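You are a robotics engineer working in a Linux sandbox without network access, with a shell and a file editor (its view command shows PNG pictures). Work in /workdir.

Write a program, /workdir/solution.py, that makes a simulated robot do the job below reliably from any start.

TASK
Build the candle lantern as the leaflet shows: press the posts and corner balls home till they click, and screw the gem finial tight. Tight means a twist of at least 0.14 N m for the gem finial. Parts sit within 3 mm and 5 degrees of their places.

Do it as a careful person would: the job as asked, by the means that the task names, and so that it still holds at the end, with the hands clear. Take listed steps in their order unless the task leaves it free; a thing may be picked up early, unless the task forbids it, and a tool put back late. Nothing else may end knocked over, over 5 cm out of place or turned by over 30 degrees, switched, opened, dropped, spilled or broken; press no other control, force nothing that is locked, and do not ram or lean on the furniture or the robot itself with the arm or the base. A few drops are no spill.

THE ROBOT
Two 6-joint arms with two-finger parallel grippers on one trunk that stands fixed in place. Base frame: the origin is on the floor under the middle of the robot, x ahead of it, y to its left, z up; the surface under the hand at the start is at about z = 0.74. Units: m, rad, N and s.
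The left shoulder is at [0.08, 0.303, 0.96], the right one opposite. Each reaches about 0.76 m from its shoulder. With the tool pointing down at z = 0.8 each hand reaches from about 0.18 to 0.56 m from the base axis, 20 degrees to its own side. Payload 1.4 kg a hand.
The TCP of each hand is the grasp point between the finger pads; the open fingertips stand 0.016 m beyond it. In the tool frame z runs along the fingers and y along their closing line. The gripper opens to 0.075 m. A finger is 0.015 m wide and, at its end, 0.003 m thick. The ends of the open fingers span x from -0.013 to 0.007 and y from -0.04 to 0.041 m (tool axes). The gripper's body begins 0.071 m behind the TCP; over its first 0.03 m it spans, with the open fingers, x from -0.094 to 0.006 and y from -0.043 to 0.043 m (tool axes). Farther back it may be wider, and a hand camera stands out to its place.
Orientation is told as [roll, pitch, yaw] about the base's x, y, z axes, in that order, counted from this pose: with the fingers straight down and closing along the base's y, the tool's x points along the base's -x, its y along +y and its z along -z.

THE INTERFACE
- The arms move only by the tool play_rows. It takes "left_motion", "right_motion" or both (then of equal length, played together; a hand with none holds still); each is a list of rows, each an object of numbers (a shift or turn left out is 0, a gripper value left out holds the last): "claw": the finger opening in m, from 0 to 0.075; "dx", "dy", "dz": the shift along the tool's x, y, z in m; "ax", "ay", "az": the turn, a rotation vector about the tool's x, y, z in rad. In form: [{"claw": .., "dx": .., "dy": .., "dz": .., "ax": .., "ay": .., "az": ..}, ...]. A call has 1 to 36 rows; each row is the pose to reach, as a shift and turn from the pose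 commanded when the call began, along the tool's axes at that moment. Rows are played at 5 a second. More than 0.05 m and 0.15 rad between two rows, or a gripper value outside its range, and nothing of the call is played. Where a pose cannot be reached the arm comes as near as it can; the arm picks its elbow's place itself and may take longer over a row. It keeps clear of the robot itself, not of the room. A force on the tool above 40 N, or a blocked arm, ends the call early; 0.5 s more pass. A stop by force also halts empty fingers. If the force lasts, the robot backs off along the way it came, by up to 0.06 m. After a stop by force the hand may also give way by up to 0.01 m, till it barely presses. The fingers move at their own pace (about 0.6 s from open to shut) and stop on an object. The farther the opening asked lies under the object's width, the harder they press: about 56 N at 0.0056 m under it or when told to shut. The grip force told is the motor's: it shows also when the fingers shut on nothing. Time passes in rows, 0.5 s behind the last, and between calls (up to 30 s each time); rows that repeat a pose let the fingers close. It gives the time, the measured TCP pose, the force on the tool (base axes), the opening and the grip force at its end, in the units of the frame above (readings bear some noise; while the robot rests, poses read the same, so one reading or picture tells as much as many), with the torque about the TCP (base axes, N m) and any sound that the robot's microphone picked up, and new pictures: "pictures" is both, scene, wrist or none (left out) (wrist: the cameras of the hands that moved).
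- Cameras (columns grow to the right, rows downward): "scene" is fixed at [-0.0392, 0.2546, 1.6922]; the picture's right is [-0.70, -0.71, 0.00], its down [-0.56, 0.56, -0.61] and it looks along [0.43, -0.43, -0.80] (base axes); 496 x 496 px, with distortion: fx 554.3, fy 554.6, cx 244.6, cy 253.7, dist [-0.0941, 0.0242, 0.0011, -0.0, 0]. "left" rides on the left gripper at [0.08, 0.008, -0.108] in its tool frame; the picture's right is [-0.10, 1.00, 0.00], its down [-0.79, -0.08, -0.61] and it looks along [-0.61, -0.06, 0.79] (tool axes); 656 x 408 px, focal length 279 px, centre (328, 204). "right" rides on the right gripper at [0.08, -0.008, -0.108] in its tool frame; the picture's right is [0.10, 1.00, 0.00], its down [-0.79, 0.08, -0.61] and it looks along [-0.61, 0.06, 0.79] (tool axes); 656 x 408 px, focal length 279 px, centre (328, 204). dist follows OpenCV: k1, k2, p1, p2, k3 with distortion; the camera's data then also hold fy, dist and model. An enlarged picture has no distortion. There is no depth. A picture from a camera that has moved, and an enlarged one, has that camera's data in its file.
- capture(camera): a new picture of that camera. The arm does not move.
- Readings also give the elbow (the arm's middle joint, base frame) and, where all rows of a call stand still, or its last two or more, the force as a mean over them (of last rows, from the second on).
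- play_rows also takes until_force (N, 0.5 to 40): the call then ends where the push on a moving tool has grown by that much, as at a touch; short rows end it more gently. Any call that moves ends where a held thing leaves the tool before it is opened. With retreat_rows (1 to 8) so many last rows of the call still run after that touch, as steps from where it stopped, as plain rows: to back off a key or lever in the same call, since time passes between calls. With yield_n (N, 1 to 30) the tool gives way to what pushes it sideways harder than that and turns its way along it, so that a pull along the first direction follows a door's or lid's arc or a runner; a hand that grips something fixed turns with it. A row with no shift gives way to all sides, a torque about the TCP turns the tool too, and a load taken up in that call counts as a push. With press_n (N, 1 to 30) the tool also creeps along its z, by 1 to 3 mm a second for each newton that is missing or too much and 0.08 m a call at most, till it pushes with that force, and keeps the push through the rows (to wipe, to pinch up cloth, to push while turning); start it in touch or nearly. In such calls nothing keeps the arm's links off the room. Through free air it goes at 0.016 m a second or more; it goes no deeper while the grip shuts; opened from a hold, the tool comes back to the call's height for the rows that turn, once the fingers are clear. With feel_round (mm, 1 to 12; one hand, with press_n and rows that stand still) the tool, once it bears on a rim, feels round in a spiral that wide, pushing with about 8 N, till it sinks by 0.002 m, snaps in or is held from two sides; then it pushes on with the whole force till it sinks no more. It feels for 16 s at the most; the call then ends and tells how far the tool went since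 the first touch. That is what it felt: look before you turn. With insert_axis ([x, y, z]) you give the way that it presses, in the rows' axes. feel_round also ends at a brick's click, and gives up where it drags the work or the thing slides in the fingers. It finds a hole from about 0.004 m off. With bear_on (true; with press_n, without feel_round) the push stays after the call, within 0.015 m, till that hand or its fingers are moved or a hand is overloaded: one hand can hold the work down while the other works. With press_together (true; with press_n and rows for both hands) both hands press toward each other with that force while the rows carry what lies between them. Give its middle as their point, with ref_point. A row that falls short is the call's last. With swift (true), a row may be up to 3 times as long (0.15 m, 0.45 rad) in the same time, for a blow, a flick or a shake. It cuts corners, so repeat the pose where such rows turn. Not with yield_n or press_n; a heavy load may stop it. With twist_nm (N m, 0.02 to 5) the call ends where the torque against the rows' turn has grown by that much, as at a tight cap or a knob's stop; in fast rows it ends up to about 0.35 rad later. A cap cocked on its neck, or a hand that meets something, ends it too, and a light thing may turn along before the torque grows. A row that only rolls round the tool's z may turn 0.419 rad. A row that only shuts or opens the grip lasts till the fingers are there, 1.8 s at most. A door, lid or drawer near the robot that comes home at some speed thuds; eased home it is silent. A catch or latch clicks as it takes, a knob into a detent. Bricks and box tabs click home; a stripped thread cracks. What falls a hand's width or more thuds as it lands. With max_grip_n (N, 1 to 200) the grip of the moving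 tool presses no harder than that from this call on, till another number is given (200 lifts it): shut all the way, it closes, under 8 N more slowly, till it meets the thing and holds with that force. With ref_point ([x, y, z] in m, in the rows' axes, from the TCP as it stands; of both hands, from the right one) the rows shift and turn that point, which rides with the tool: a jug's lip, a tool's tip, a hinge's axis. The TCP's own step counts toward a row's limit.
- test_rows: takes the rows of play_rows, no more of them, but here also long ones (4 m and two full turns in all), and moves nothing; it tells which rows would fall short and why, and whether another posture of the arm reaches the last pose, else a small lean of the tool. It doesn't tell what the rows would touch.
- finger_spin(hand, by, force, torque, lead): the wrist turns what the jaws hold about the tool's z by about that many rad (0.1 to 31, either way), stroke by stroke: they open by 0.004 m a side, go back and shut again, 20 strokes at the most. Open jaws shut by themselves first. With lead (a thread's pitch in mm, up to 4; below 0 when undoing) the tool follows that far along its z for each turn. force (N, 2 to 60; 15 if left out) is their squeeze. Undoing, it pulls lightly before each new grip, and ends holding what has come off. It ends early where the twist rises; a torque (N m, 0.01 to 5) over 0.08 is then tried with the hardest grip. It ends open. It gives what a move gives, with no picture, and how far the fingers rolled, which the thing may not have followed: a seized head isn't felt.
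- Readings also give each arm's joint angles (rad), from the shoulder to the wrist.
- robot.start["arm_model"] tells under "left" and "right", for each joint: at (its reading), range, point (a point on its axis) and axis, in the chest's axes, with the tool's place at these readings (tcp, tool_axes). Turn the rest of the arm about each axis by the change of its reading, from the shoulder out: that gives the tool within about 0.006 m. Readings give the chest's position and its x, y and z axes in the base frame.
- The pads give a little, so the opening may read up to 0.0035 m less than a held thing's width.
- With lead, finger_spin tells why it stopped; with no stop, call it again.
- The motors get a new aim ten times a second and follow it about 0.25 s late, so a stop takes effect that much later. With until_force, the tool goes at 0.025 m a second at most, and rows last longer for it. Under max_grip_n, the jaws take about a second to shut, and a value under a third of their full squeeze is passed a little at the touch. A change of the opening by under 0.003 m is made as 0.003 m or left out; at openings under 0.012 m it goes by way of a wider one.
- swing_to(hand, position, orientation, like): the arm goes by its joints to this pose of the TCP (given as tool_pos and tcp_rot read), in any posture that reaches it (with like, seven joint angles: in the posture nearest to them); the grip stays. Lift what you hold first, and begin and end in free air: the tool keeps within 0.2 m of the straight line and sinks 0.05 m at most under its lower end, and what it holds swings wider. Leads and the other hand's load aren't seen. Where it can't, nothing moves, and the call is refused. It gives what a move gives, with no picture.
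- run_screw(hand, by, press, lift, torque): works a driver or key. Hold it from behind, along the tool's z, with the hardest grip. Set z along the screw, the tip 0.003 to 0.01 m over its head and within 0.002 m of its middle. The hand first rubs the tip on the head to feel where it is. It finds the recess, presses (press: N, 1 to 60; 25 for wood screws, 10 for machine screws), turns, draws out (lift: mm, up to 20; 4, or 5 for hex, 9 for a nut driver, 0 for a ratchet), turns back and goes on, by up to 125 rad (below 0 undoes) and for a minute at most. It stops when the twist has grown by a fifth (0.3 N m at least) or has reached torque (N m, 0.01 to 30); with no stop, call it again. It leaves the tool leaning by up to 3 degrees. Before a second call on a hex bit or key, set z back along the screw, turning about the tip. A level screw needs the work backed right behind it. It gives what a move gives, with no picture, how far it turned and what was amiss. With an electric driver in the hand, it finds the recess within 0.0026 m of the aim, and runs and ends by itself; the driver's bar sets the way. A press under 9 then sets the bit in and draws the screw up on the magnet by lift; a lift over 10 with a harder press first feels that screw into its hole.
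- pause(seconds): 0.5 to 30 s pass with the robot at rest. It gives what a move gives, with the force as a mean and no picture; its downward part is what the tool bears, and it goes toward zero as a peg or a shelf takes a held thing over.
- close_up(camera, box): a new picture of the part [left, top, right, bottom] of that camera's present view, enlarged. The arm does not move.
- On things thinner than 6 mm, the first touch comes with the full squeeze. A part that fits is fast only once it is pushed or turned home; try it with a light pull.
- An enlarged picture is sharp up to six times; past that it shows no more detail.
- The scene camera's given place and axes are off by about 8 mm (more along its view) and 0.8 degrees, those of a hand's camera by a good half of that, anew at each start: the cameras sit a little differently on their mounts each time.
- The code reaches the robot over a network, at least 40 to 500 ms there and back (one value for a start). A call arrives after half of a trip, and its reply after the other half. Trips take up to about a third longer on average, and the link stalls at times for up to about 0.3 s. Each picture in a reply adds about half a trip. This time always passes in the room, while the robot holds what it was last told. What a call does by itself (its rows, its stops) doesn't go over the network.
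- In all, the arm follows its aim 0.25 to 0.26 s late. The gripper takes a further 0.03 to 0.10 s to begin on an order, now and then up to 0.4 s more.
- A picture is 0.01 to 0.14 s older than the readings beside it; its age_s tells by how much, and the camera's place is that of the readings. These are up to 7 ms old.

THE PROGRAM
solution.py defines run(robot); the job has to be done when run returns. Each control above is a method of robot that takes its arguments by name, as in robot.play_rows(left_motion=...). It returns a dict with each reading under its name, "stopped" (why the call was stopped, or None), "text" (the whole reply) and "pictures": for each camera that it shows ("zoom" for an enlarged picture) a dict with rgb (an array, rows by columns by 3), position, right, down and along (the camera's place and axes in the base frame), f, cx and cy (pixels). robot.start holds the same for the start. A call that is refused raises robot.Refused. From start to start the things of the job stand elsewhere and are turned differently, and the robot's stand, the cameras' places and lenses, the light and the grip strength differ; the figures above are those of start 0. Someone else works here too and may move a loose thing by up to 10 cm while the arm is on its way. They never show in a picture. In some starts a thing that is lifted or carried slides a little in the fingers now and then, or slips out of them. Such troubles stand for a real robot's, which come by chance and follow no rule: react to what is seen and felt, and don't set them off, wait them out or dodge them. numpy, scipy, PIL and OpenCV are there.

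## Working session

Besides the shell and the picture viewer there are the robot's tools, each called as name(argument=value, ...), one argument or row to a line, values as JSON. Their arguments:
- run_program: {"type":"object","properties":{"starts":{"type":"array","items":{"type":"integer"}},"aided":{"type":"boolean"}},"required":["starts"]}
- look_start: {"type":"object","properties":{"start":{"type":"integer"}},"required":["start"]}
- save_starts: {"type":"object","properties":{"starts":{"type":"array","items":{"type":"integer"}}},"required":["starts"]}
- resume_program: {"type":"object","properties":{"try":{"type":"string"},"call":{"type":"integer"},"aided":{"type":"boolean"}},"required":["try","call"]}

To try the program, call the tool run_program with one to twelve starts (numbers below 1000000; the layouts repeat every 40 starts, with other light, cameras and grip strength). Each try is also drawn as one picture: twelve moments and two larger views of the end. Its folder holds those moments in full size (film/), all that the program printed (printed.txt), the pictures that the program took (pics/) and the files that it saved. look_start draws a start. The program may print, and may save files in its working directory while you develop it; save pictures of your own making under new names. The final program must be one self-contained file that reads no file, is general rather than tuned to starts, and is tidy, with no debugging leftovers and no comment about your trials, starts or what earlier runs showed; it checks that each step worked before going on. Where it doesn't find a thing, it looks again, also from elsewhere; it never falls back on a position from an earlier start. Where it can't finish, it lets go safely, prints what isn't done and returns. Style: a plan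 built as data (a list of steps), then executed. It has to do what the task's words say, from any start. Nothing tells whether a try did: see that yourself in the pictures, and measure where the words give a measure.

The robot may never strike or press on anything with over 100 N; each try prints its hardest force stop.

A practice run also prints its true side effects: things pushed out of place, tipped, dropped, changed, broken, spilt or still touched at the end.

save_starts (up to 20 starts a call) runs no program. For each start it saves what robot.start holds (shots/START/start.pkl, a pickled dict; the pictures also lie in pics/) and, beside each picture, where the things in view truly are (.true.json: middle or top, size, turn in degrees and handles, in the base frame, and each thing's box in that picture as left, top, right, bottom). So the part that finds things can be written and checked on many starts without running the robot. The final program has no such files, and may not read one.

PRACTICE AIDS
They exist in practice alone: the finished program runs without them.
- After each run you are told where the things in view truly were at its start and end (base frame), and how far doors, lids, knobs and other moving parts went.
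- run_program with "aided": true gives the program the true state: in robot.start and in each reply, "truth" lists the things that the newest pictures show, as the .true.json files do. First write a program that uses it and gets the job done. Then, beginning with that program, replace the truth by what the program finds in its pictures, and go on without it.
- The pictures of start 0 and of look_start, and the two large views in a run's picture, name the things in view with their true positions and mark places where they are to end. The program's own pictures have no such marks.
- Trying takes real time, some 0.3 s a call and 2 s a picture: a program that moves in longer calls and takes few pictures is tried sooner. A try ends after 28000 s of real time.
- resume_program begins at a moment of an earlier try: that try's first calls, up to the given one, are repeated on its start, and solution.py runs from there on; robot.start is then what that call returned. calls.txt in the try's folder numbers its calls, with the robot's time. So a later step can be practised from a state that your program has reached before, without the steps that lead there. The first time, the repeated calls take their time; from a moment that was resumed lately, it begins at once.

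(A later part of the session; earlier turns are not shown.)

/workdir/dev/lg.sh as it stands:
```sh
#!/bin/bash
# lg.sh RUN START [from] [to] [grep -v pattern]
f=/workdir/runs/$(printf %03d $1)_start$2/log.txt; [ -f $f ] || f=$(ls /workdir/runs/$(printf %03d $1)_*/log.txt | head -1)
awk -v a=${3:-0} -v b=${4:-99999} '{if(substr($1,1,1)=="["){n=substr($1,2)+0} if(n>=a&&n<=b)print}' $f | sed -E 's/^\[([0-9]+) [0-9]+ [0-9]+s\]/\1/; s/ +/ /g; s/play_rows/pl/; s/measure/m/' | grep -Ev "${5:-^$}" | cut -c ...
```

```bash
cd /workdir && cat src/k_skills.py
```

```text
# ---------------------------------------------------------------------------
# Handling the parts
# ---------------------------------------------------------------------------

class Fitting:
    """A part in a hand, the seat that it is to go into, and the bodies beside the seat that guide it."""

    def __init__(self, arm, mate, seat, guides=()):
        self.arm, self.part, self.mate, self.seat, self.guides = arm, arm.held, mate, seat, list(guides)
        self.viewers, self.watched = [arm], False

    def tool(self, height, aside=(0, 0)):
        """The tool pose that has the part so high over its seat."""
        return pose(np.r_[aside, height]) @ self.mate.pose() @ self.seat @ inv(self.part.T)

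    def miss(self):
        """How far the part is from its seat, as shift and turn."""
        return gap(self.part.pose(), self.mate.pose() @ self.seat)

    def point(self):
        return self.part.T[:3, 3]

    def doubt(self):
        """The deviation of the sideways miss."""
        return math.sqrt(np.linalg.eigvalsh(self.arm.belief.relation(self.part, self.mate)[1][:2, :2])[-1])


class Handler(Station):
    def steer(self, arm, goal, point=(0, 0, 0), within=(1, 1, 2), stride=8 * MM, hop=0):
        """Brings the tool to a pose in free air, till a point that rides with it is within so many mm of its place, and
        tells how far off it is. With a hop it comes from above, so that the joints need not reverse to go on down."""
        aim = goal
        for attempt in range(4):
            if arm.glide(aim, stride, [raised(aim, hop)] if hop else []):
                raise Trouble(f"the {arm.name} hand was stopped ({arm.reply['stopped']})")
            miss = moved(goal, point) - moved(arm.pose(), point)
            close = np.abs(miss) < np.array(within) * MM
            if close.all() or np.linalg.norm(miss) > (8 if attempt else 13) * MM:
                break
            aim = pose(-miss * np.where(close, 1, 0.15)) @ goal
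        return miss

    def approach(self, arm, part, grasp, gape):
        """Comes up to a part with open fingers, looking on the way."""
        planned, far, axis = part.pose() @ grasp, standoff(part.kind, grasp), part.pose()[:3, 2]
        self.travel(arm, backed(far)(planned), min(part.kind.width + gape, WIDEST))
        if part.parent is self.rack:
            self.look(arm, [self.rack])
        for distance in (far - 14 * MM, 0):
            seen = self.look(arm, [part], [arm])[part]
            shift = gap(part.pose() @ grasp, planned)
            if not seen and part.parent not in self.arms:
                arm.glide(backed(far)(planned))
                self.lose(part)
            if part.kind is BALL and np.linalg.norm(shift[3:]) > 5 * DEG and abs(axis @ part.pose()[:3, 2]) > 0.7:
                grasp = inv(part.pose()) @ pose(part.pose()[:3, 3], planned[:3, :3]) @ pose(-BALL.pad)
                shift = gap(part.pose() @ grasp, planned)
            if np.linalg.norm(shift[:3]) > 15 * MM or np.linalg.norm(shift[3:]) > 14 * DEG:
                arm.glide(backed(far)(planned))
                raise Trouble(f"the {part.name} lies otherwise than it seemed")
            within = (1.5, 1.5, 7) if distance else (0.8, 0.8, 1) if part.parent in self.arms else (1.2, 1.2, 1.5)
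            miss = self.steer(arm, backed(distance)(part.pose() @ grasp), within=within)
        if np.linalg.norm(miss) > 5 * MM or miss @ planned[:3, 2] > max(2.5 * MM, FINGER[0, 0] * MM - part.kind.pad[2] - 4 * MM):
            arm.glide(backed(far)(planned))
            raise Trouble(f"the fingers do not get round the {part.name}")
        return grasp

    def close(self, arm, part, grasp, askew=False):
        """Shuts the fingers on a part, which they centre and square up between them; lightly, if they come askew."""
        kind = part.kind
        widest = (part.parent.opening if part.parent in self.arms else kind.width) + (10 if askew else 1) * MM
        arm.grip(0, LIGHT_GRIP if askew else FULL_GRIP)
        if not kind.narrowest < arm.opening < widest:
            arm.grip(kind.width + GAPE)
            arm.glide(backed(standoff(kind, grasp))(arm.pose()))
            part.loosen(4 * part.play)
            raise Trouble(f"the fingers did not get hold of the {part.name}")
        pinch = grasp @ pose(kind.pad)
        step = gap(inv(arm.pose()) @ part.pose() @ pinch, pose(kind.pad)) * (1, 0, 1, kind is BALL, 1, kind is BALL)
        T = nudged(pose(kind.pad), step) @ inv(pinch)
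        lever = carry(pose(kind.pad), T)
        cov, play = (lever @ spread(np.array(shifts) * MM, np.array(turns) * DEG) @ lever.T for shifts, turns in (
            ((1.2, 0.3, 1.2), (8, 8, 8) if kind is BALL else (1, 2.5, 1)), ((1.5, 0.2, 1.5), (0.7, 3, 0.7))))
        part.put(arm, T, cov, play)
        arm.held = part

    def check_hold(self, arm, viewer=None):
        """Looks at what the hand holds: it may have slid in the fingers, or out of them."""
        part, viewer = arm.held, viewer or arm
        part.loosen(0.05 * part.play)
        if arm.opening < 0.75 * part.kind.narrowest:
            self.lose(part)
        if self.look(viewer, [part])[part] is False:
            part.loosen(16 * part.play)
            self.look(viewer, [part])

    def pick(self, arm, part, grasp, gape, slant):
        """A part that is taken askew swings into line with the fingers as it comes free."""
        kind = part.kind
        height = max(0.035, kind.entry + HOVER) if part.parent is self.plinth else 0.035
        grasp = kind.slanted(self.approach(arm, part, kind.slanted(grasp, slant), gape), -slant)
        self.close(arm, part, grasp, bool(slant))
        arm.glide(raised(arm.pose(), height), 6 * MM)
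        if slant:
            arm.grip(None)
            part.loosen(part.play)
        self.check_hold(arm)

    def let_go(self, arm):
        """Opens the fingers and draws the hand back from the part, in a way that the arm can go."""
        part = arm.held
        distance, arm.held = standoff(part.kind, inv(part.T)), None
        arm.grip(part.kind.width + SLACK)
        start = arm.pose()
        for way in (UP - start[:3, 2], UP, -start[:3, 2]):
            arm.glide(pose(unit(way) * distance) @ start, 8 * MM)
            if np.linalg.norm(gap(arm.pose(), start)[:3]) > 0.7 * distance:
                break

    def lower(self, fitting, height, aside, push=7):
        """Takes the part down to a height over its seat, or till it bears even a push; tells how high it then is."""
        arm = fitting.arm
        for _ in range(20):
            before = fitting.miss()[2]
            goal = max(height, before - np.clip(12 * arm.give(fitting.point()), 10 * MM, 24 * MM))
            arm.glide(fitting.tool(goal, aside), 5 * MM, touching=True)
            if goal == height or before - fitting.miss()[2] < 3 * MM:
                break
        if fitting.miss()[2] > height + 3 * MM:
            arm.press(push, fitting.point())
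        log("DOWN", fitting.miss() / U)
        return fitting.miss()[2]

    def ways_down(self, arm, places):
        """Choices for setting the held part down at one of the (pose, further cost) pairs, turned in any way."""
        room, part, choices = self.room(), arm.held, []
        for place, further in places:
            turned = np.array([swivelled(k * 15 * DEG, moved(place, part.kind.middle)) @ place
                               for k in range(1 if part.kind is PLINTH else 24)])
            costs = place_costs(room, arm, part.kind, turned, inv(part.T)[None])[:, 0] + further
            choices += [Choice(cost, arm, [raised(T, 0.03) @ inv(part.T), T @ inv(part.T)], T) for cost, T in zip(costs, turned)]
        return choices

    def put_down(self, arm, choices=None):
        """Sets the held part on free ground: unless told where, as it rests best if the hand allows, else as nearly so
        as the hand can come from above."""
        part, kind, room = arm.held, arm.held.kind, self.room()
        attitudes = [kind.rests[0], *(tool_pose((0, 0, 0), 0, tilt) @ part.T for tilt in (-0.7, 0, 0.7))]
        choices = choices or self.ways_down(arm, [(place, 15 * (2 - T[2, :3] @ attitudes[0][2, :3]) * (T is not attitudes[0]))
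                                                  for T in attitudes for place in stands(room, [arm], self.front, kind, T)])
        choice = self.choose(choices)
        if not choice:
            raise Trouble(f"there is no place to put the {part.name} down")
        self.travel(arm, choice.tools[0])
        self.check_hold(arm)
        fitting = Fitting(arm, self.belief, choice.details)
        self.steer(arm, fitting.tool(14 * MM), fitting.point(), (4, 4, 4))
        if abs(self.lower(fitting, -10 * MM, (0, 0), 0)) < 12 * MM:
            part.expect(self.belief, nudged(part.pose(), fitting.miss() * (0, 0, -1, 0, 0, 0)), [1, 1, 1.5 * MM, 1, 1, 1])
        there = pose(fitting.miss()[:3] * (1, 1, 0)) @ fitting.seat
        self.let_go(arm)
        part.put(self.belief, there, *((2 * ON_TABLE, ON_TABLE) if kind in FLAT else (spread(3 * MM, 4 * DEG), LOOSE)))
        return self.look(arm, [part])[part] or self.lose(part)

    def meet(self, giver, options, costs):
        """Brings the held part to where the other hand can come to one of the options, and tells which."""
        choice = self.choose(meetings(self.room(), giver, self.other(giver), options, costs, self.rng), 10)
        if not choice:
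            raise Trouble(f"the hands cannot meet at the {giver.held.name}")
        self.travel(giver, choice.tools[0])
        self.check_hold(giver)
        return choice.details

    def offers(self, giver, values):
        """The grasps in which the other hand could take the held part, and the cost of going on in that way."""
        part, kind = giver.held, giver.held.kind
        square = yawed(0 if kind.spins else math.atan2(*part.T[1, :2]))
        options = (inv(square) @ kind.turns[:, None] @ kind.grasps).reshape(-1, 4, 4)
        costs = np.tile(values + awkwardness(kind) + HAND_OVER, len(kind.turns))
        usable = costs < NEVER
        costs[usable] += crowding(kind, inv(part.T), options[usable])
        return options, costs

    def hand_over(self, giver, options, costs):
        """Passes the held part to the other hand."""
        taker, part, kind = self.other(giver), giver.held, giver.held.kind
        grasp = self.meet(giver, options, costs)
        grasp = self.approach(taker, part, grasp, GAPE)
        distance = standoff(kind, inv(part.T))
        self.close(taker, part, grasp)
        giver.held = None
        giver.grip(kind.width + GAPE)
        giver.glide(backed(distance)(giver.pose()), 8 * MM)
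        self.look(giver, [part])
        self.check_hold(taker)

    def inspect(self, arm):
        """Shows the underside of the held part to the other hand's camera."""
        viewer, part = self.other(arm), arm.held
        ways = itertools.product(np.arange(0, 2 * math.pi, 0.5), (0.45, 0.65))
        options = np.array([backed(0.04)(tool_pose((0, 0, 0), yaw, math.pi - tilt)) for yaw, tilt in ways])
        option = self.meet(arm, options, crowding(part.kind, inv(part.T), options))
        self.travel(viewer, part.pose() @ option, 30 * MM)
        self.look(viewer, [part])
        if unsure(part):
            if len(self.shunned) % 3 == 2:
                self.put_down(arm)
            raise Trouble(f"the hole of the {part.name} does not show")

    def routes(self, kind, seat, without, roundabout=True):
        """For each arm and grasp, the cost of getting a part into its seat from there; roundabout, also by way of the
        table or the other hand. Gives also the places on the table, each with the cost of going on from there."""
        room, places = self.room(without=without), []
        own = values = {arm: place_costs(room, arm, kind, seat @ kind.turns, kind.grasps).min(0) for arm in self.arms}
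        if roundabout:
            for place in stands(room, self.arms, self.front, kind, np.eye(4)) if kind.stands and kind is not PLINTH else ():
                places.append((place, REGRASP + min((pick_costs(room, arm, kind, place) + own[arm]).min() for arm in self.arms)))
            for arm, (place, further) in itertools.product(self.arms, places):
                own[arm] = np.minimum(own[arm], place_costs(room, arm, kind, place @ kind.turns, kind.grasps).min(0) + further)
            for _ in range(2):
                values = {arm: np.minimum(own[arm], (pair_costs(kind) + values[self.other(arm)]).min(1)) for arm in self.arms}
        return values, places

    def fetch(self, parts, seat):
        """Picks up the one of the parts that is easiest to bring into the seat."""
        kind = parts[0].kind
        for part in parts:
            self.settle(part)
        for roundabout, gapes, slants, leeway, most in (
                (False, [GAPE], kind.slants, 0, REGRASP + 6), (True, [GAPE], kind.slants, 0, 30),
                (True, [GAPE, SLACK], kind.slants, 0, NEVER), (True, [GAPE, SLACK], {*kind.slants, -10, 10}, 3 * MM, NEVER)):
            values, choices = self.routes(kind, seat, parts, roundabout)[0], []
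            for part in parts:
                room, T = self.room(without=[part]), part.pose()
                room.leeway = leeway
                for arm, gape, slant in itertools.product(self.arms, gapes, slants):
                    costs = pick_costs(room, arm, kind, T, gape, slant) + np.minimum(values[arm], 60) + 3 * (gape < GAPE)
                    for k, g in zip(*cheapest(costs, 150, most)):
                        grasp = kind.turns[k] @ kind.grasps[g]
                        tool = T @ kind.slanted(grasp, slant)
                        choices.append(Choice(costs[k, g], arm, [backed(standoff(kind, grasp))(tool), tool],
                                              (part, grasp, gape, slant)))
            choice = self.choose(choices)
            if choice:
                log("FETCH", choice.details[0].name, choice.arm.name, "cost %.1f" % choice.cost, "tilt %.0f" % (math.acos(-choice.tools[1][2, 2]) / DEG), choice.details[1][:3, 3] / MM, "slant", choice.details[3])
                return self.pick(choice.arm, *choice.details)
        self.lose(parts[0], "is where no hand can take it")

    def regrasp(self, arm, seat, direct):
        """Passes the held part on, or stands it on the table, if that costs less than going to the seat as it is held."""
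        values, places = self.routes(arm.held.kind, seat, ())
        options, costs = self.offers(arm, values[self.other(arm)])
        ways = self.ways_down(arm, places)
        down = min([way.cost for way in ways], default=NEVER)
        log("REGRASP direct %.1f down %.1f over %.1f" % (direct, down, costs.min()), arm.held.T[:3, 2])
        if direct <= min(down, costs.min(), NEVER - 1):
            return False
        if costs.min() < min(down, NEVER):
            self.hand_over(arm, options, costs)
        else:
            self.put_down(arm, ways if down < NEVER else None)
        return True
< truncated lines 265-268 >
...the lantern together
# ---------------------------------------------------------------------------

THREAD, PITCH = 6 * MM, 1 * MM      # of the stud that takes the finial
DOUBT = 1.0 * MM                    # beyond this, one camera does not tell well enough how a part stands to its seat
TWIST = 0.17                        # N m; tight is 0.14


class Builder(Handler):
    def __init__(self, robot):
        super().__init__(robot)
        self.seated, self.clicked, self.targets, self.bearing, self.resisted = {}, set(), [], 4.0, False

    def watch(self, fitting):
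        """Has the free hand's camera look on from the side; tells whether it has newly come to do so."""
        arm, part, entry = fitting.arm, fitting.part, fitting.part.kind.entry
        if fitting.watched:
            return False
        fitting.watched = True
        viewer = self.other(arm)
        points = np.vstack([moved(fitting.tool(height) @ part.T, skin(part.kind)[:8]) for height in (entry + 6 * MM, entry / 2)])
        rooms = [self.room(viewer, other_at=fitting.tool(height)) for height in (entry + HOVER, 0)]
        facing = part.pose()[:3, 1] if part.kind.deep else unit(arm.pose()[:3, 1] * (1, 1, 0))
        for T in lookouts(rooms, viewer, points, facing, (arm.shape, arm.pose()), self.rng):
            if viewer.reaches([T]):
                self.travel(viewer, T, None if viewer.opening < 20 * MM else 14 * MM)
                self.aim = arm.chain, arm.pose()
                if arm.reaches([fitting.tool(entry / 2), fitting.tool(-4 * MM)]):
                    fitting.viewers.append(viewer)
                    return True
        self.park(viewer)
        return False

    def survey(self, fitting):
        """Looks how the held part stands to its seat; tells whether the seat is still there."""
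        mate, seen = fitting.mate, []
        self.check_hold(fitting.arm)
        for viewer in fitting.viewers:
            seen.append(self.look(viewer, [mate], *([guide] for guide in fitting.guides))[mate])
            if viewer is not fitting.arm:
                self.check_hold(fitting.arm, viewer)
        return any(seen) or False not in seen

    def line_up(self, fitting, step, aside):
        """Brings the part just over its seat, by eye."""
        arm, within = fitting.arm, 0.7 * step.within / MM
        for attempt in range(4):
            there = self.survey(fitting)
            if not (there and fitting.doubt() < DOUBT) and self.watch(fitting):
                there = self.survey(fitting)
            if not there:
                arm.glide(raised(arm.pose(), 0.02))
                self.lose(fitting.mate.root())
            miss = fitting.miss() - np.r_[aside, step.kind.entry, 0, 0, 0]
            log("ALIGN", miss / U, "doubt %.2f" % (fitting.doubt() / MM))
            if fitting.doubt() > 2 * DOUBT:
                raise Trouble(f"no camera shows the seat for the {fitting.part.name}")
            if np.linalg.norm(miss[:2]) > 20 * MM:
                raise Trouble(f"the seat for the {fitting.part.name} has moved")
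            if attempt and np.linalg.norm(miss[:2]) < step.within and np.linalg.norm(miss[3:]) < 1.2 * DEG:
                return
            self.steer(arm, fitting.tool(step.kind.entry + 6 * MM, aside), fitting.point(), (within, within, 4), 5 * MM, 9 * MM)
        if np.linalg.norm(fitting.miss()[3:]) > 3 * DEG or np.linalg.norm(fitting.miss()[:2] - aside) > 3 * step.within:
            raise Trouble(f"the arm does not bring the {fitting.part.name} into line with its seat")

    def insert(self, fitting, step):
        """Takes the part into the mouth of its seat, trying a little aside where it stands on the rim."""
        entry = step.kind.entry
        for attempt in range(7):
            aside = turn(UP * 2.4 * attempt)[:2, 0] * min(max(attempt - 2, 0), 3) * 0.6 * MM
            if step.kind.deep or attempt == 2:
                self.watch(fitting)
            self.line_up(fitting, step, aside)
            if self.lower(fitting, max(entry - 9 * MM, -2 * MM), aside) < max(entry - 3.5 * MM, entry / 2):
                return
            self.survey(fitting)
            fitting.arm.glide(fitting.tool(entry + 12 * MM), 5 * MM)
        raise Trouble(f"the {fitting.part.name} does not go in")

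    def set_in(self, fitting, step):
        """Takes the part all the way down, and presses it home if it is one that clicks."""
        arm, kind = fitting.arm, step.kind
        for height in (0.6 * kind.entry, 0.2 * kind.entry, -2 * MM, -2 * MM) if kind.deep else (-2 * MM,):
            if fitting.miss()[2] > max(height, 0) + 2 * MM:
                if kind.deep:
                    self.survey(fitting)
                self.lower(fitting, height, fitting.miss()[:2] * (not kind.deep))
        for force in step.pushes:
            if not arm.clicked and fitting.miss()[2] < 6 * MM and force * arm.give(fitting.point()) < 0.06:
                arm.press(force, fitting.point())
                log("PUSHED", force, fitting.miss() / U, arm.clicked)
        self.survey(fitting)
        log("IN", fitting.miss() / U)
        if not arm.clicked and fitting.miss()[2] > (kind.entry / 4 if kind.deep else 4.8 * MM if step.pushes else 2.8 * MM):
            fitting.part.loosen(spread(0, 8 * DEG) if kind is BALL else fitting.part.play)
            raise Trouble(f"the {fitting.part.name} does not go home")
        if kind is FINIAL:
            arm.swivel(-FIRST_TURN, 0.1, self.bearing, fitting.point(), TWIST)
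            fitting.seat = fitting.seat @ yawed(fitting.miss()[5])

    def release(self, fitting, fast):
        """Lets the part go and looks whether it sits in its seat, unless it is fast there."""
        arm, part, mate = fitting.arm, fitting.part, fitting.mate
        self.let_go(arm)
        part.put(mate, fitting.seat, IN_SEAT if fast else spread(1.2 * MM, 1.5 * DEG), IN_SEAT)
        mate.root().loosen(0.1 * ON_TABLE)
        seen = [self.look(viewer, [mate], [part])[part] for viewer in fitting.viewers]
        log("SEATED", seen, fitting.miss() / U)
        if not any(seen) and not fast:
            self.lose(part)
        if not fast and (np.linalg.norm(fitting.miss()[:3]) > 4.5 * MM or tilt_of(inv(fitting.seat) @ part.T) > 7 * DEG):
            raise Trouble(f"the {part.name} does not sit in its seat")
        part.expect(mate, fitting.seat, [0.5 * MM] * 3 + [DEG, DEG, 1 if part.kind is FINIAL else DEG])

    def fit_in(self, step, mate, seat):
        """One move towards getting a part into a seat; tells whether it is in."""
        kind, there = step.kind, mate.pose() @ seat
        arm = self.holder()
        if not arm:
            loose = [body for body in self.located() if body.kind is kind and body not in self.seated.values()]
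            self.fetch([body for body in loose if body.parent is mate] or loose, there)
            return False
        self.check_hold(arm)
        costs = place_costs(self.room(), arm, kind, there @ kind.turns, inv(arm.held.T)[None])[:, 0]
        log("PLACE costs", np.sort(costs)[:3])
        if costs.min() > REGRASP + 3 and self.regrasp(arm, there, costs.min()):
            return False
        if kind is BALL and unsure(arm.held):
            self.inspect(arm)
            log("INSPECT", arm.held.T[:3, 2])
            return False
        guides = [body for body in self.located() if body.parent is mate and body.kind is step.guide
                  and np.linalg.norm((body.T - seat)[:2, 3]) < 0.08]
        fittings = [Fitting(arm, mate, seat @ T, guides) for T in kind.turns]
        choice = self.choose([Choice(cost, arm, [fitting.tool(kind.entry + HOVER), fitting.tool(0)], fitting)
                              for cost, fitting in zip(costs, fittings)])
        if not choice:
            self.regrasp(arm, there, NEVER)
            raise Trouble(f"the {fittings[0].part.name} cannot be brought to its seat as it was held")
        fitting = choice.details
        self.travel(arm, choice.tools[0])
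        arm.clicked = False
        try:
            self.insert(fitting, step)
            self.set_in(fitting, step)
        except (Trouble, self.robot.Refused):
            if not (arm.held and arm.clicked):
                arm.glide(raised(arm.pose(), max(0, choice.tools[0][2, 3] - arm.pose()[2, 3])), 6 * MM)
                raise
        if arm.clicked:
            self.clicked.add(fitting.part)
        self.release(fitting, fitting.part in self.clicked or kind.deep and fitting.miss()[2] < 5 * MM)
        self.seated[step.name] = fitting.part
        return True

    def press_home(self, step):
        """Presses with the fingertips on a part that sits in its seat, till it clicks."""
        part = self.seated[step.name]
        top = UP * part.kind.corners[:, 2].max()
        choice = self.choose([choice for arm in self.arms for choice in pokes(self.room(), arm, moved(part.pose(), top))])
        if not choice:
            raise Trouble(f"no hand can press on the {part.name}")
        arm, tool = choice.arm, pose(R=choice.tools[1][:3, :3]) @ pose(-FINGERTIP)
        self.travel(arm, choice.tools[0], TIPS)
        for height in (16 * MM, 5 * MM):
            if self.look(arm, [part.parent], [part])[part] is False:
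                del self.seated[step.name]
                self.lose(part)
            self.steer(arm, pose(moved(part.pose(), top) + UP * height) @ tool, FINGERTIP, (0.8, 0.8, 4), 5 * MM, 9 * MM)
        arm.clicked = False
        arm.glide(pose(moved(part.pose(), top) - UP * 3 * MM) @ tool, 4 * MM, touching=True)
        for force in step.pushes[1:]:
            if not arm.clicked:
                arm.press(force, FINGERTIP)
                log("POKED", force, (moved(arm.pose(), FINGERTIP) - moved(part.pose(), top)) / MM, arm.clicked)
        arm.glide(raised(arm.pose(), 0.03), 6 * MM)
        arm.grip(14 * MM)
        if not arm.clicked:
            del self.seated[step.name]
            raise Trouble(f"the {part.name} does not click")
        self.clicked.add(part)

    def assemble(self, step):
        """One move towards having a part in its seat, and clicked home if it is one that clicks."""
        if step.name not in self.seated:
            self.fit_in(step, self.bodies[step.mate], step.seat)
        elif step.pushes:
            self.press_home(step)
        return step.name in self.seated and (not step.pushes or self.seated[step.name] in self.clicked)

    def tighten(self, step):
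        """One stroke on the finial; tells whether it is down on the roof and tight."""
        finial, roof = self.bodies["finial"], self.bodies[step.mate]
        if finial.parent is not roof:
            self.seated = {name: part for name, part in self.seated.items() if part is not finial}
            self.fit_in(step, roof, raised(step.seat, THREAD))
            return False
        room = self.room(without=[finial])
        choice = self.choose([choice for arm in self.arms for choice in strokes(room, arm, finial)])
        if not choice:
            raise Trouble("no hand can turn the finial")
        grasp, angle = choice.details
        self.close(choice.arm, finial, self.approach(choice.arm, finial, grasp, GAPE))
        fitting = Fitting(choice.arm, roof, step.seat)
        tight = self.turn_down(fitting, angle)
        fitting.seat = raised(step.seat, np.clip(fitting.miss()[2], 0, THREAD)) @ yawed(fitting.miss()[5])
        self.release(fitting, True)
        return tight

    def turn_down(self, fitting, angle):
        """Turns the held finial. Near the end it goes in short pieces, and bears harder if the lantern goes along.
        It is tight when it is down, has met the twist, and meets it again as soon as it is turned on."""
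        arm, roof = fitting.arm, fitting.mate
        while angle > 20 * DEG:
            free = (fitting.miss()[2] - 0.9 * MM) / PITCH * 2 * math.pi
            piece, before = min(angle, max(free, 45 * DEG)), roof.pose()
            met, turned = arm.swivel(-piece, 0.12 if free > piece / 2 else 0.06, self.bearing, fitting.point(), TWIST)
            self.plinth.loosen(spread(0, (0, 0, 4 * DEG)))
            self.look(arm, [fitting.part], [roof])
            log("TURNED", met, turned / DEG, fitting.miss() / U, "roof %.1f" % (gap(roof.pose(), before)[5] / DEG), arm.clicked)
            angle += turned
            again, self.resisted = self.resisted, met
            if met and again and abs(turned) < 15 * DEG:
                return fitting.miss()[2] < 1.2 * MM
            if gap(roof.pose(), before)[5] < -6 * DEG:
                self.bearing = min(self.bearing + 6, 22)
        return False

    def work_place(self):
        """The place for the plinth at which upright hands reach over the whole lantern with most ease."""
        here = pose(self.plinth.pose()[:3, 3] * (1, 1, 0) + TABLE * UP, yawed(yaw_of(self.plinth.pose()))[:3, :3])
        moves = np.array([(0, 0, 0)] + list(itertools.product(np.arange(0.31, 0.46, 0.01) - here[0, 3],
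                                                              np.arange(-0.1, 0.101, 0.01), np.arange(-2, 3) * 12 * DEG)))
        places = np.array([nudged(here, np.r_[x, y, 0, 0, 0, yaw]) for x, y, yaw in moves])
        foot = np.array(list(itertools.product(*[np.linspace(-0.07, 0.07, 8)] * 2, (0,))))
        ground = self.room(without=[self.plinth]).heights(foot @ places[:, :3, :3].transpose(0, 2, 1) + places[:, None, :3, 3])
        overhang = self.front - (foot @ places[:, 0, :3].T + places[:, 0, 3]).min(0)
        taken = (ground[..., 4].max(1) > TABLE + MM) | (overhang > 0)
        costs = np.where(taken, NEVER, 5 + 25 * np.linalg.norm(moves * (1, 1, 0.1), axis=1))
        costs[0] = 0
        costs += 12 * (np.abs(places[:, 0, :2]).max(1) < math.cos(38 * DEG))
        for kind, seat in HIGH_SEATS:
            tools = places[:, None] @ raised(seat, kind.entry + HOVER) @ kind.turns @ tool_pose((0, 0, kind.top))
            source = next(body for body in self.located() if body.kind is kind).pose()[:3, 3]
            costs += np.min([np.minimum(0.012 / np.maximum(arm.chain.solve(tools)[1].max(1), 0.001) ** 2, 25)
                             + 3 * (np.linalg.norm((source - arm.chain.base)[:2]) > 0.47) for arm in self.arms], axis=0)
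        log("WORK PLACE", moves[costs.argmin()], "cost %.1f, staying %.1f" % (costs.min(), costs[0]))
        return places[costs.argmin()] if costs.argmin() else None

    def bring_near(self, step):
        """Moves the plinth only if the hands would not reach well over it where it stands. The side that then faces
        away from the robot is the lantern's back."""
        arm = self.holder()
        if arm:
            self.put_down(arm, self.ways_down(arm, self.targets))
        elif (target := self.work_place()) is not None:
            self.targets = [(target, 0), (self.plinth.pose(), 30)]
            self.fetch([self.plinth], target)
            return False
        self.plinth.T = max((self.plinth.T @ pose(R=R) for R in QUARTERS), key=lambda T: T[0, 0])
        return True
```

```bash
cd /workdir && cat dev/ov.py | head -40; python dev/ov.py 38:81 3 0.8 300 301 303 317 318 320; W=150 dev/lg.sh 38 81 0 300 | grep -E " m l |CALIB|calib|CHECKPOINT" | head -70
```

```text
import sys,glob,cv2,numpy as np
# ov.py RUN cols scale prefixes...
run=glob.glob('/workdir/runs/%03d_*%s'%(int(sys.argv[1].split(':')[0]),'start'+sys.argv[1].split(':')[1] if ':' in sys.argv[1] else ''))[0];cols=int(sys.argv[2]);z=float(sys.argv[3]);ims=[]
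for a in sys.argv[4:]:
    n,_,name=a.partition('_')
    fs=sorted(glob.glob(f'{run}/o/{int(n):04d}_{name}*.jpg')) if n.isdigit() else sorted(glob.glob(f'{run}/{a}'))
    ims+=[cv2.resize(cv2.imread(f),None,fx=z,fy=z,interpolation=cv2.INTER_AREA) for f in fs]
h=max(i.shape[0] for i in ims);w=max(i.shape[1] for i in ims);ims=[cv2.copyMakeBorder(i,0,h-i.shape[0],0,w-i.shape[1],0) for i in ims]
while len(ims)%cols:ims.append(ims[0]*0)
cv2.imwrite('/workdir/tmp/a.png',np.vstack([np.hstack(ims[i:i+cols]) for i in range(0,len(ims),cols)]))
4 m l left True sup 0.88 seen 0.93 surp 4 moved [-4.1 5.9 -2. 0.4 0.2 0.4] z2.6
4 CHECKPOINT arms calibrated
19 m l plinth None sup 0.64 seen 0.14 surp -1 moved [-0. 0. -0. -0. 0. 0.] z1.0
19 m l rack True sup 0.47 seen 0.71 surp 17 moved [48.2 -5.7 0.2 -1.6 1. -1.5] z1.0
19 m l tray None sup 0.00 seen 0.00 surp -1 moved [ 0. 0. 0. -0. -0. 0.] z1.0
50 m l plinth False sup 0.24 seen 0.81 surp -1 moved [-0. -0. 0. -0. 0. -0.] z1.0
50 m l rack None sup 0.00 seen 0.00 surp -1 moved [ 0. -0. 0. 0. 0. 0.] z1.0
50 m l tray True sup 0.65 seen 0.51 surp 4 moved [ 0.8 -0.7 1.8 -0.4 -0.1 -0.7] z1.0
51 m l plinth False sup 0.04 seen 0.85 surp -1 moved [ 0. 0. 0. 0. -0. -0.] z2.6
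54 m l plinth False sup 0.18 seen 0.93 surp -1 moved [ 0. 0. -0. 0. -0. -0.] z1.0
54 m l rack None sup 0.43 seen 0.27 surp -1 moved [ 0. -0. 0. 0. 0. 0.] z1.0
54 m l tray True sup 0.60 seen 0.47 surp 13 moved [-14.1 -4.3 -5.4 0.1 0.5 -0.9] z1.0
55 m l plinth False sup 0.05 seen 0.93 surp -1 moved [ 0. -0. -0. -0. 0. -0.] z3.3
58 m l plinth False sup 0.18 seen 0.93 surp -1 moved [ 0. -0. 0. -0. -0. -0.] z1.0
58 m l rack None sup 0.34 seen 0.21 surp -1 moved [ 0. 0. 0. -0. -0. -0.] z1.0
58 m l tray None sup 0.60 seen 0.17 surp -1 moved [ 0. 0. 0. -0. -0. 0.] z1.0
59 m l plinth False sup 0.15 seen 0.93 surp -1 moved [ 0. 0. 0. 0. -0. -0.] z3.4
59 CHECKPOINT plinth within reach
59 CHECKPOINT cup in the ring
89 CHECKPOINT candle in the cup
126 CHECKPOINT far left post
162 CHECKPOINT far right post
193 CHECKPOINT near left post
239 CHECKPOINT near right post
277 CHECKPOINT mirror pane at the back
300 m l plinth None sup 0.05 seen 0.19 surp -1 moved [-0. 0. 0. 0. 0. -0.] z3.2
```

```bash
cd /workdir && cat src/i_station.py
```

```text
# ---------------------------------------------------------------------------
# The work station: getting about, looking and searching
# ---------------------------------------------------------------------------

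KIT = {"plinth": PLINTH, "rack": FULL_RACK, "frame": FRAME, "roof": ROOF, "cup": CUP, "candle": CANDLE, "finial": FINIAL,
       **{f"ball {n}": BALL for n in (1, 2, 3, 4)}, "tray": TRAY, **{f"post {n}": POST for n in (1, 2, 3, 4)},
       "mirror": MIRROR, **{f"pane {n}": PANE for n in (1, 2, 3)}}
LEAFLET = Shape().solid([(x, y, z) for y in (-900, 900) for x, z in ((155, 0), (293, 260), (400, 0), (400, 260))])
UNSEEN = Shape().solid(box_corners((160, 700), (-900, 900), (740, 880))).add(LEAFLET, pose((0.33, 0, TABLE)))
TABLE_SPOTS = np.array(list(itertools.product(np.arange(0.13, 0.66, 0.02), np.arange(-0.8, 0.7, 0.02), (TABLE + 0.015,))))
ON_TABLE = spread(np.array([2.5, 2.5, 0.1]) * MM, np.array([0.05, 0.05, 2.5]) * DEG)
PUSHED = spread(np.array([20, 20, 1]) * MM, np.array([0.4, 0.4, 12]) * DEG)
LOOSE = spread(2.5 * MM, 3 * DEG)
IN_SEAT = spread(0.4 * MM, 1.2 * DEG)
SURE = {FULL_RACK: 0.46, RACK: 0.45, TRAY: 0.5, BALL: 0.45, PLINTH: 0.52, FINIAL: 0.52}

# What is left of a body that is no longer seen: where it was, and what may still stand there.
Trace = collections.namedtuple("Trace", "parent middle ghosts")
# One way to do a thing: what it costs, the arm, the tool poses that it takes, and what else belongs to it.
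Choice = collections.namedtuple("Choice", "cost arm tools details")


def untold(camera, body, shift, angle):
    """A spread of about this much in what a view tells little of: how a pane that is seen edge-on lies in its own plane,
    and how a ball leans whose hole does not show, unless that alters its outline."""
    T = body.pose()
    sight = unit(T[:3, 3] - camera.pose()[:3, 3])
    if body.kind is BALL and sight @ T[:3, 2] < 0.2:
        return block_diag(np.zeros((3, 3)), np.eye(3) - np.outer(sight, sight) * (sight @ T[:3, 2] > -0.2)) * (20 * angle) ** 2
    edgewise = body.kind in (MIRROR, PANE) and abs(sight @ T[:3, 1]) < 0.25
    return edgewise * both(T) @ spread(shift * (X + Z), angle * Y) @ both(T).T


class Station:
    def __init__(self, robot):
        self.robot, self.belief, self.rng = robot, Belief(), np.random.default_rng(0)
        self.arms = [Arm(robot, self.belief, name) for name in ("right", "left")]
        self.bodies = {name: Body(self.belief, kind, name) for name, kind in KIT.items()}
        self.plinth, self.rack, self.stocked = self.bodies["plinth"], self.bodies["rack"], False
        self.gold = [[] for _ in PANE_SLOTS]    # how golden the pane in each slot has looked so far
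        self.lost, self.aim, self.shunned = {}, None, []
        self.front = math.inf   # the table is known to reach this near to the robot
        for arm in self.arms:
            arm.grip(14 * MM)
            self.look(arm, [arm])

    def other(self, arm):
        return self.arms[arm is self.arms[0]]

    def located(self):
        return [body for body in self.bodies.values() if body.root().parent]

    def missing(self):
        return [body for body in self.bodies.values() if not body.parent]

    def holder(self):
        return next((arm for arm in self.arms if arm.held), None)

    def lose(self, body, why="is not where it should be"):
        """Gives up where a body is; it will be searched for around there."""
        ghosts = [(thing.shape, thing.pose()) for thing in self.located() if body in thing.line()]
        T, parent, body.parent = body.pose(), body.parent, None
        middle = moved(T, body.kind.middle)
        if parent in self.arms:
            parent.held, parent, ghosts, body.T = None, None, [], T
        self.lost[body] = Trace(parent, middle, ghosts)
        raise Trouble(f"the {body.name} {why}")

    # Getting about

    def room(self, arm=None, without=(), other_at=None):
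        """What stands on the table; for a given arm also the other arm, where it is or with its tool at a pose."""
        things = [(body.shape, body.pose()) for body in self.located()
                  if body not in without and body.root().parent is self.belief]
        things += [ghost for trace in self.lost.values() for ghost in trace.ghosts]
        things.append((LEAFLET, pose(self.rack.T[:3, 3])) if self.rack.parent else (UNSEEN, np.eye(4)))
        other = arm and self.other(arm)
        return Room(things, other and other.obstacle(other.pose() if other_at is None else other_at), self.shunned)

    def travel(self, arm, T, claw=None):
        """Takes the tool to T along a free path; where the robot will not follow it, along one farther from the other arm."""
        self.aim = arm.chain, T
        if arm.chain.solve(T)[1] < -0.05:
            raise Trouble(f"the place is out of the {arm.name} arm's reach")
        room = self.room(arm)
        early = claw if room.clearance(arm.chain, arm.posture()[None], arm.spheres(claw))[0] > 0 else None
        for room.wariness in (2.4, 2.4, 5, 1):
            path = room.path(arm.chain, arm.posture(), arm.chain.solve(T)[0], arm.spheres(early), self.rng)
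            if path and arm.swing([arm.joints_for(arm.chain.tool(q))[0] for q in path], early):
                raise Trouble(f"the {arm.name} arm was stopped ({arm.reply['stopped']})")
            if np.linalg.norm(gap(T, arm.pose()) * (1, 1, 1, 0.05, 0.05, 0.05)) < 16 * MM:
                return arm.grip(claw) if claw != early else None
            log("NOT THERE", path and len(path), gap(T, arm.pose()) / U, arm.q, arm.joints_for(T), arm.reply[arm.name + "_joint angles"])
        raise Trouble(f"the {arm.name} arm finds no way to its place")

    def park(self, arm, first=True):
        """Takes the arm to its own side; if its way is barred, the other arm goes before it."""
        side = np.sign(arm.chain.base[1])
        T = tool_pose((0.23, 0.54 * side, 1.0), 0.9 * side)
        try:
            if np.linalg.norm(gap(T, arm.pose())[:3]) > 0.05:
                self.travel(arm, T)
        except Trouble:
            if not first:
                raise
            for mover in (self.other(arm), arm):
                self.park(mover, False)

    def choose(self, choices, tries=30):
        """The cheapest choice that the robot agrees to, if any; a refusal also counts against the choices like it."""
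        choices = [choice for choice in choices if choice.cost < NEVER]
        costs, ends = np.array([choice.cost for choice in choices]), np.array([choice.tools[-1] for choice in choices])
        for _ in range(min(tries, len(choices))):
            best = costs.argmin()
            _, arm, tools, _ = choices[best]
            if not self.other(arm).held:
                self.park(self.other(arm))
            if arm.reaches(tools):
                return choices[best]
            costs += 2 * likeness(ends, tools[-1]) * [choice.arm is arm for choice in choices]
            costs[best] = math.inf

    # Looking

    def screens(self, camera, body, T=None):
        """All that may stand between a camera and a body."""
        eye = camera.pose()[:3, 3]
        middle, radius = (body.pose()[:3, 3], 0.05) if body in self.arms else (
            moved(body.pose() if T is None else T, body.kind.middle), body.kind.radius)
        screens = [(arm.shape, arm.pose(), (0.8 if arm.camera is camera else 2) * MM)
                   for arm in self.arms if arm is not body and np.linalg.norm(arm.pose()[:3, 3] - eye) < 0.45]
        screens.append((STAND, np.eye(4), 0))
        for thing in self.located():
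            centre = moved(thing.pose(), thing.kind.middle)
            nearest = eye + (middle - eye) * np.clip((centre - eye) @ (middle - eye) / np.sum((middle - eye) ** 2), 0, 1)
            if thing is not body and np.linalg.norm(centre - nearest) < radius + thing.kind.radius and thing.kind is not TRAY:
                screens.append((thing.shape, thing.pose(), -MM if thing is getattr(body, "parent", None) else 0.6 * MM))
        return screens

    def learn(self, camera, body, fit):
        """Takes a fit into the belief; a body that is not where it was thought to be has shifted."""
        if body.kind is BALL and fit.T[:3, 2] @ body.pose()[:3, 2] < 0.97:
            body.T = pose(body.T[:3, 3], (inv(body.parent.pose()) @ fit.T)[:3, :3])
            body.loosen(spread(0, 10 * DEG))
        sight = fit.T[:3, 3] - camera.pose()[:3, 3]
        bias = spread(0.1 * MM, 0.15 * DEG) + block_diag(0.004 ** 2 * np.outer(sight, sight), np.zeros((3, 3)))
        soften = np.linalg.inv(np.eye(6) + fit.info @ (bias + untold(camera, body, 2 * MM, 2 * DEG)))
        info, pull = soften @ fit.info, soften @ (fit.info @ gap(fit.T, body.pose()) + fit.pull)
        for looser in (1, 4, 25, 0):
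            H, cov = self.belief.relation(body, camera)
            weighed = np.linalg.solve(np.eye(6) + info @ cov, pull)
            fit.surprise = weighed @ cov @ weighed
            if fit.surprise < 22 or not looser or body in self.arms:
                break
            for shifted in {body, body.root()}:
                shifted.loosen(looser * shifted.play)
        self.belief.update(H, info, pull)

    def measure(self, camera, picture, body, strict=False):
        """Fits a body to the picture near where it is expected. None if it is out of sight, else whether it is there."""
        cov, screens = 3 * self.belief.relation(body, camera)[1] + spread(0.5 * MM, 0.5 * DEG), self.screens(camera, body)
        play = np.zeros((6, 6))
        for link in {body, body.root()} if body not in self.arms else ():
            outer = carry(link.pose(), body.pose()) @ both(link.parent.pose())
            play += outer @ link.play @ outer.T
        sure = SURE.get(body.kind, 0.56)
        stiffness = untold(camera, body, 0.4 / MM, 0.6 / DEG)
        near, far = (np.linalg.inv(np.linalg.inv(cov + more * play) + stiffness) for more in (1, 12))
        fit = fit_part(picture, camera.pose(), body, body.pose(), near, screens)
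        if fit.support < sure + 0.1 and fit.seen > 0.12:
            farther = fit_part(picture, camera.pose(), body, body.pose(), far, screens)
            fit = farther if farther.support > max(sure, fit.support + 0.08) else fit
        self.fit = fit  #dev
        if fit.seen < (0.4 if strict and fit.support < 0.7 else 0.22 if body.kind in (MIRROR, PANE) else 0.12):
            return None
        astray = np.linalg.norm(gap(fit.T, body.pose())[:3]) > 15 * MM
        if astray and fit.seen < 0.3 and fit.support < sure + 0.2:
            return None
        there = bool(fit.support > sure - (0 if strict or astray else 0.12))
        if there:
            self.learn(camera, body, fit)
        return there

    def look(self, arm, *groups, strict=False):
        """One close picture for each group of bodies; tells for each body what measure does."""
        seen = {}
        for group in groups:
            points = [moved(body.pose(), np.vstack(body.shape.corners[:2] + body.shape.corners[4:6] if body in self.arms
                                                   else body.shape.corners)) for body in group]
            picture = arm.camera.shoot(np.vstack(points), 4.5)
            for body in group:
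                seen[body] = self.measure(arm.camera, picture, body, strict)
        return seen

    # Searching

    def vacant(self, spots):
        """Whether a thing that is still missing could lie at each spot."""
        free = np.all((spots[:, :2] > TABLE_SPOTS[0, :2]) & (spots[:, :2] < TABLE_SPOTS[-1, :2]), axis=1)
        for body in self.located():
            if body.parent is self.belief and body.kind not in (RACK, TRAY):
                free &= np.linalg.norm(spots - moved(body.T, body.kind.middle), axis=1) > 0.6 * body.kind.radius
        return free & (LEAFLET.distance(spots - self.rack.T[:3, 3]) > 0 if self.rack.parent else True)

    def underlying(self, spots):
        """Whether the tray of the loose parts could have its middle at each spot."""
        parts = [body.T[:2, 3] for body in self.located() if body.parent is self.belief and body.kind not in FLAT]
        return np.linalg.norm(spots[:, :2] - np.mean(parts or [(0, 0)], axis=0), axis=1) < 0.15 * (len(parts) > 3)

    def ends_match(self, camera, picture, T):
        """How much better the ends of the mat suit the rack at T than one place along, where it looks much the same."""
        points = moved(T, MAT_ENDS.reshape(-1, 3))
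        slate = picture.share(SLATE, picture.project(moved(inv(camera.pose()), points))[:, None])
        votes = ((slate - 0.35) * camera.covers(camera.parent.pose()[None], points, 2)[0]).reshape(4, -1).mean(1)
        return min(votes[0] - votes[1], votes[2] - votes[3])

    def examine(self, camera, wide, body, guess):
        """The best fit of a missing body to a close picture of a place, over all the ways that it can lie."""
        kind, middle = body.kind, moved(guess, body.kind.middle)
        picture, guesses = wide, [guess]
        if kind.radius < 0.12:
            picture = camera.shoot(middle + 1.2 * kind.radius * np.vstack([np.eye(3), -np.eye(3)]))
            near = sightings(picture, camera.pose(), kind, kind.rests,
                             lambda spots: np.linalg.norm(spots - middle, axis=1) < 8 * MM + 0.25 * kind.radius)
            guesses = [T for _, T in near[:2 * len(kind.rests)]] or guesses
        if kind is FULL_RACK:
            guesses = [max((guess @ pose(places * RACK_PITCH * MM * X) for places in (0, -1, 1)),
                           key=lambda T: self.ends_match(camera, wide, T))]
        J = camera.jacobian()[3:5]
        askew, sight = math.sqrt(np.trace(J @ self.belief.cov @ J.T)), middle - camera.pose()[:3, 3]
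        lean = math.hypot(askew, (0.5 if kind in FLAT else 9) * DEG)
        cov = spread(2 * MM + 0.02 * kind.radius, (lean, lean, 6 * DEG))
        cov[:3, :3] += np.outer(sight, sight) * (0.02 ** 2 + askew ** 2)
        screens = self.screens(camera, body, guess)
        fits = [(fit_part(picture, camera.pose(), body, T, cov, screens, 2), T) for T in guesses]
        fit, T = max(fits, key=lambda entry: entry[0].evidence)
        if kind not in FLAT and 0.35 < fit.support < 0.7:
            fit, T = max((fit, T), (fit_part(picture, camera.pose(), body, fit.T, cov, screens, 2), fit.T),
                         key=lambda entry: entry[0].evidence)
        T = min([T] + [T @ echo for echo in kind.echoes], key=lambda place: np.linalg.norm(gap(fit.T, place)[:3]))
        self.picture, self.fit = picture, fit  #dev
        fit.colour = picture.share(kind.tint, picture.project(moved(inv(camera.pose()) @ fit.T, kind.core)))
        return fit, T, picture

    def identify(self, camera, wide, bodies, rests):
        """Looks in a picture for missing bodies of one kind."""
        kind = bodies[0].kind
        allowed = self.underlying if kind is TRAY else self.vacant
        for score, guess in sightings(wide, camera.pose(), kind, kind.rests[:rests], allowed)[:len(bodies) + 3]:
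            middle = moved(guess, kind.middle)[None]
            hidden = any(shape.hides(moved(inv(T), camera.pose()[:3, 3]), moved(inv(T), middle), 2 * MM)[0]
                         for shape, T, _ in self.screens(camera, bodies[0], guess)) and kind.radius < 0.12
            if score < 0.3 or hidden or not allowed(middle)[0]:
                continue
            fit, T, picture = self.examine(camera, wide, bodies[0], guess)
            if (fit.support > SURE.get(kind, 0.6) and fit.seen > (0.4 if kind is FULL_RACK else 0.58)
                    and fit.colour > (0.4 if kind is TRAY else 0.65)
                    and (kind is not FULL_RACK or self.ends_match(camera, wide, fit.T) > 0.1)):
                body, flat = bodies.pop(0), kind in FLAT
                self.lost.pop(body, None)
                if kind is PLINTH:
                    same = min((pose(R=R) for R in QUARTERS), key=lambda quarter: abs(yaw_of(inv(body.T) @ T @ quarter)))
                    T, fit = T @ same, fit_part(picture, camera.pose(), body, fit.T @ same, IN_SEAT, ())
                lean = (0.05 if flat else 8) * DEG
                body.put(self.belief, T, spread((0.05, 0.05, (0.1 if flat else 5) * MM), (lean, lean, 15 * DEG)),
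                         ON_TABLE if flat else LOOSE)
                self.learn(camera, body, fit)
                if kind is FULL_RACK:
                    body.kind = RACK
                    for post, hole in zip([post for post in self.missing() if post.kind is POST], POST_HOLES):
                        post.put(body, hole, IN_SEAT)
                if not bodies:
                    return

    def look_again(self, arm, wide, body):
        """A body that seemed gone may be found at its old place from another side, or near it with all that it bears."""
        (body.parent, middle, ghosts), before, camera = self.lost[body], body.T, arm.camera
        shown = body in self.located() and camera.lens.shows(moved(inv(camera.pose()), middle), 40)
        found = shown and self.look(arm, [body], strict=True)[body]
        if shown and not found and len(ghosts) > 1 and body.parent is self.belief:
            whole = functools.reduce(lambda shape, ghost: shape.add(ghost[0], inv(ghosts[0][1]) @ ghost[1]), ghosts, Shape())
            fingers = [(arm.shape, arm.pose(), MM)]
            fit = max((fit_shape([wide], camera.pose(), whole, nudged(before, np.r_[x, y, 0, 0, 0, 0]), PUSHED, fingers)
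                       for x, y in itertools.product((-0.05, 0, 0.05), repeat=2)), key=lambda entry: entry.evidence)
            log("WHOLE", fit.support, fit.seen, gap(fit.T, before) / U)
            body.T = nudged(before, gap(fit.T, before) * (1, 1, 0, 0, 0, 1))
            body.loosen(ON_TABLE)
            found = self.look(arm, [body], strict=True)[body]
        if found:
            del self.lost[body]
        else:
            body.parent, body.T = None, before

    def stock_rack(self, camera, picture):
        """The rack's slots hold the panes; the golden one is the mirror."""
        for slot, shares in zip(PANE_SLOTS, self.gold):
            border = moved(self.rack.T @ slot, PANE.core)
            border = border[camera.covers(camera.parent.pose()[None], border, 10)[0]]
            if len(border) > len(PANE.core) / 2:
                shares.append(picture.share(GOLD, picture.project(moved(inv(camera.pose()), border))))
        gold = np.array([np.mean(shares or [0]) * math.sqrt(min(map(len, self.gold))) for shares in self.gold])
        self.stocked = np.sort(gold)[-1] > 1.5 * np.sort(gold)[-2] + 0.35
        panes = [body for body in self.bodies.values() if body.kind in (MIRROR, PANE)]
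        for pane, slot in zip(panes, np.argsort(-gold)) if self.stocked else ():
            pane.put(self.rack, PANE_SLOTS[slot], spread(np.array([0.5, 2, 0.3]) * MM, np.array([0.2, 2.5, 0.6]) * DEG))

    def find_front(self, arm, picture):
        """Follows the bright table top from the rack towards the robot, as far as this picture shows it."""
        xs = self.rack.T[0, 3] - np.arange(0.14, 0.3, 0.004)
        spots = np.array(list(itertools.product(xs, np.arange(-0.5, 0.4, 0.01), (TABLE,))))
        shown = arm.camera.covers(arm.pose()[None], spots).reshape(len(xs), -1)
        bright = picture.share(TOP, picture.project(moved(inv(arm.camera.pose()), spots))[:, None]).reshape(len(xs), -1)
        top = (bright * shown).sum(1) > np.maximum(7, 0.4 * shown.sum(1))
        self.front = min(self.front, xs[np.argmin(np.r_[top[2:], False]) + 1])

    def settle(self, body):
        """A loose thing rests on the table or on a mat; at a mat's edge it is at least no lower than the table."""
        T = body.pose()
        corners = moved(T, body.kind.corners)
        ground = Room([(mat.shape, mat.T) for mat in self.located() if mat.kind in (RACK, TRAY)]).heights(corners)[:, 0]
        above = corners[:, 2] - ground.min()
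        if body.parent is self.belief and -15 * MM < above.min() < 7 * MM * (np.ptp(ground) < MM):
            H = body.jacobian()[2:3] + np.cross(corners[above.argmin()] - T[:3, 3], UP) @ body.jacobian()[3:]
            info = np.array([[(1.2 * MM) ** -2]])
            self.belief.update(H, info, info[0] * -above.min())

    def viewpoints(self, arm, spots=TABLE_SPOTS, most=200):
        """Tool poses high over the table, and how well each shows each of the spots."""
        side, draw = np.sign(arm.chain.base[1]), self.rng.uniform
        tools = np.array([tool_pose(arm.chain.base * [1, 1, 0] + turn(UP * swing) @ (draw(0.2, 0.42), 0, draw(0.97, 1.05)),
                                    swing + draw(-1.8, 1.8), draw(-0.45, 0.2))
                          for swing in side * draw(-1.2, 1.0, 900)])
        tools = tools[self.room().costs(arm.chain, tools, arm.spheres(), least=18 * MM) < 2][:most]
        distances = np.linalg.norm(spots - (tools @ arm.camera.T)[:, None, :3, 3], axis=-1)
        return [(arm, T) for T in tools], arm.camera.covers(tools, spots) * np.clip(2.6 - 4.5 * distances, 0, 1)

    def visit(self, arm, T):
        """Takes a wide picture from a viewpoint, if the arm can go there, and measures the large bodies in it."""
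        self.park(self.other(arm))
        if arm.reaches([T]):
            self.travel(arm, T, None if arm.opening < 20 * MM else 14 * MM)
            wide = arm.camera.shoot()
            for body in self.located():
                if body.kind in FLAT:
                    self.measure(arm.camera, wide, body, strict=True)
            return wide

    def calibrate(self, step):
        """Each camera looks at the plinth in postures that differ much, which shows how the arms truly stand."""
        for arm in self.arms:
            views, shown = self.viewpoints(arm, moved(self.plinth.pose(), skin(PLINTH)), None)
            postures, novelty = arm.chain.solve(np.array([T for _, T in views]))[0] * (2, 3, 2, 2, 2, 1), 1
            for _ in range(3):
                best = (shown.mean(1) ** 3 * novelty).argmax()
                novelty = np.minimum(novelty, np.linalg.norm(postures - postures[best], axis=1) / 3)
                if self.visit(*views[best]):
                    self.look(arm, [self.plinth], strict=True)
        return True

    def search(self, wanted):
        """Looks from one place after another till the wanted bodies are found."""
        if not wanted:
            return
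        views, shown = zip(*(self.viewpoints(arm) for arm in self.arms if not arm.held))
        views, shown = sum(views, []), np.vstack(shown)
        eyes = np.array([(T @ arm.camera.T)[:3, 3] for arm, T in views])
        chances = 0.1 + np.exp(-np.sum((TABLE_SPOTS - (0.4, -0.12, TABLE)) ** 2 / np.array([0.2, 0.5, 1]) ** 2, axis=1))
        for trace in self.lost.values():
            chances += 30 * np.exp(-np.sum((TABLE_SPOTS - trace.middle)[:, :2] ** 2, axis=1) / 0.13 ** 2)
        for _ in range(16):
            if all(body.parent for body in wanted):
                return
            if self.rack.parent and not self.stocked:
                chances += np.linalg.norm(TABLE_SPOTS - moved(self.rack.T, RACK.middle), axis=1) < 0.12
            best = (shown @ (chances * self.vacant(TABLE_SPOTS))).argmax()
            arm, T = views[best]
            chances *= 1 - 0.75 * shown[best]
            shown[np.linalg.norm(eyes - eyes[best], axis=1) < 0.07] *= 0.4
            wide = self.visit(arm, T)
            if not wide:
                continue
            for body in list(self.lost):
                self.look_again(arm, wide, body)
            for kind in dict.fromkeys(body.kind for body in self.missing()):
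                bodies = [body for body in self.missing() if body.kind is kind]
                if kind is MIRROR and self.rack.parent and not self.stocked:
                    self.stock_rack(arm.camera, wide)
                elif bodies and (self.rack.parent or kind in (PLINTH, FULL_RACK)) and (self.stocked or kind is not PANE):
                    self.identify(arm.camera, wide, bodies, 1 if kind is FINIAL else None)
            if self.rack.parent:
                self.find_front(arm, wide)
                log("FRONT", self.front / MM, (self.rack.T[0, 3] - self.front) / MM)
        self.bodies = {name: body for name, body in self.bodies.items() if body.parent or body.kind is not TRAY}
        unfound = [body.name for body in wanted if body in self.missing()]
        if unfound:
            raise Trouble("cannot find the " + ", ".join(unfound))
```

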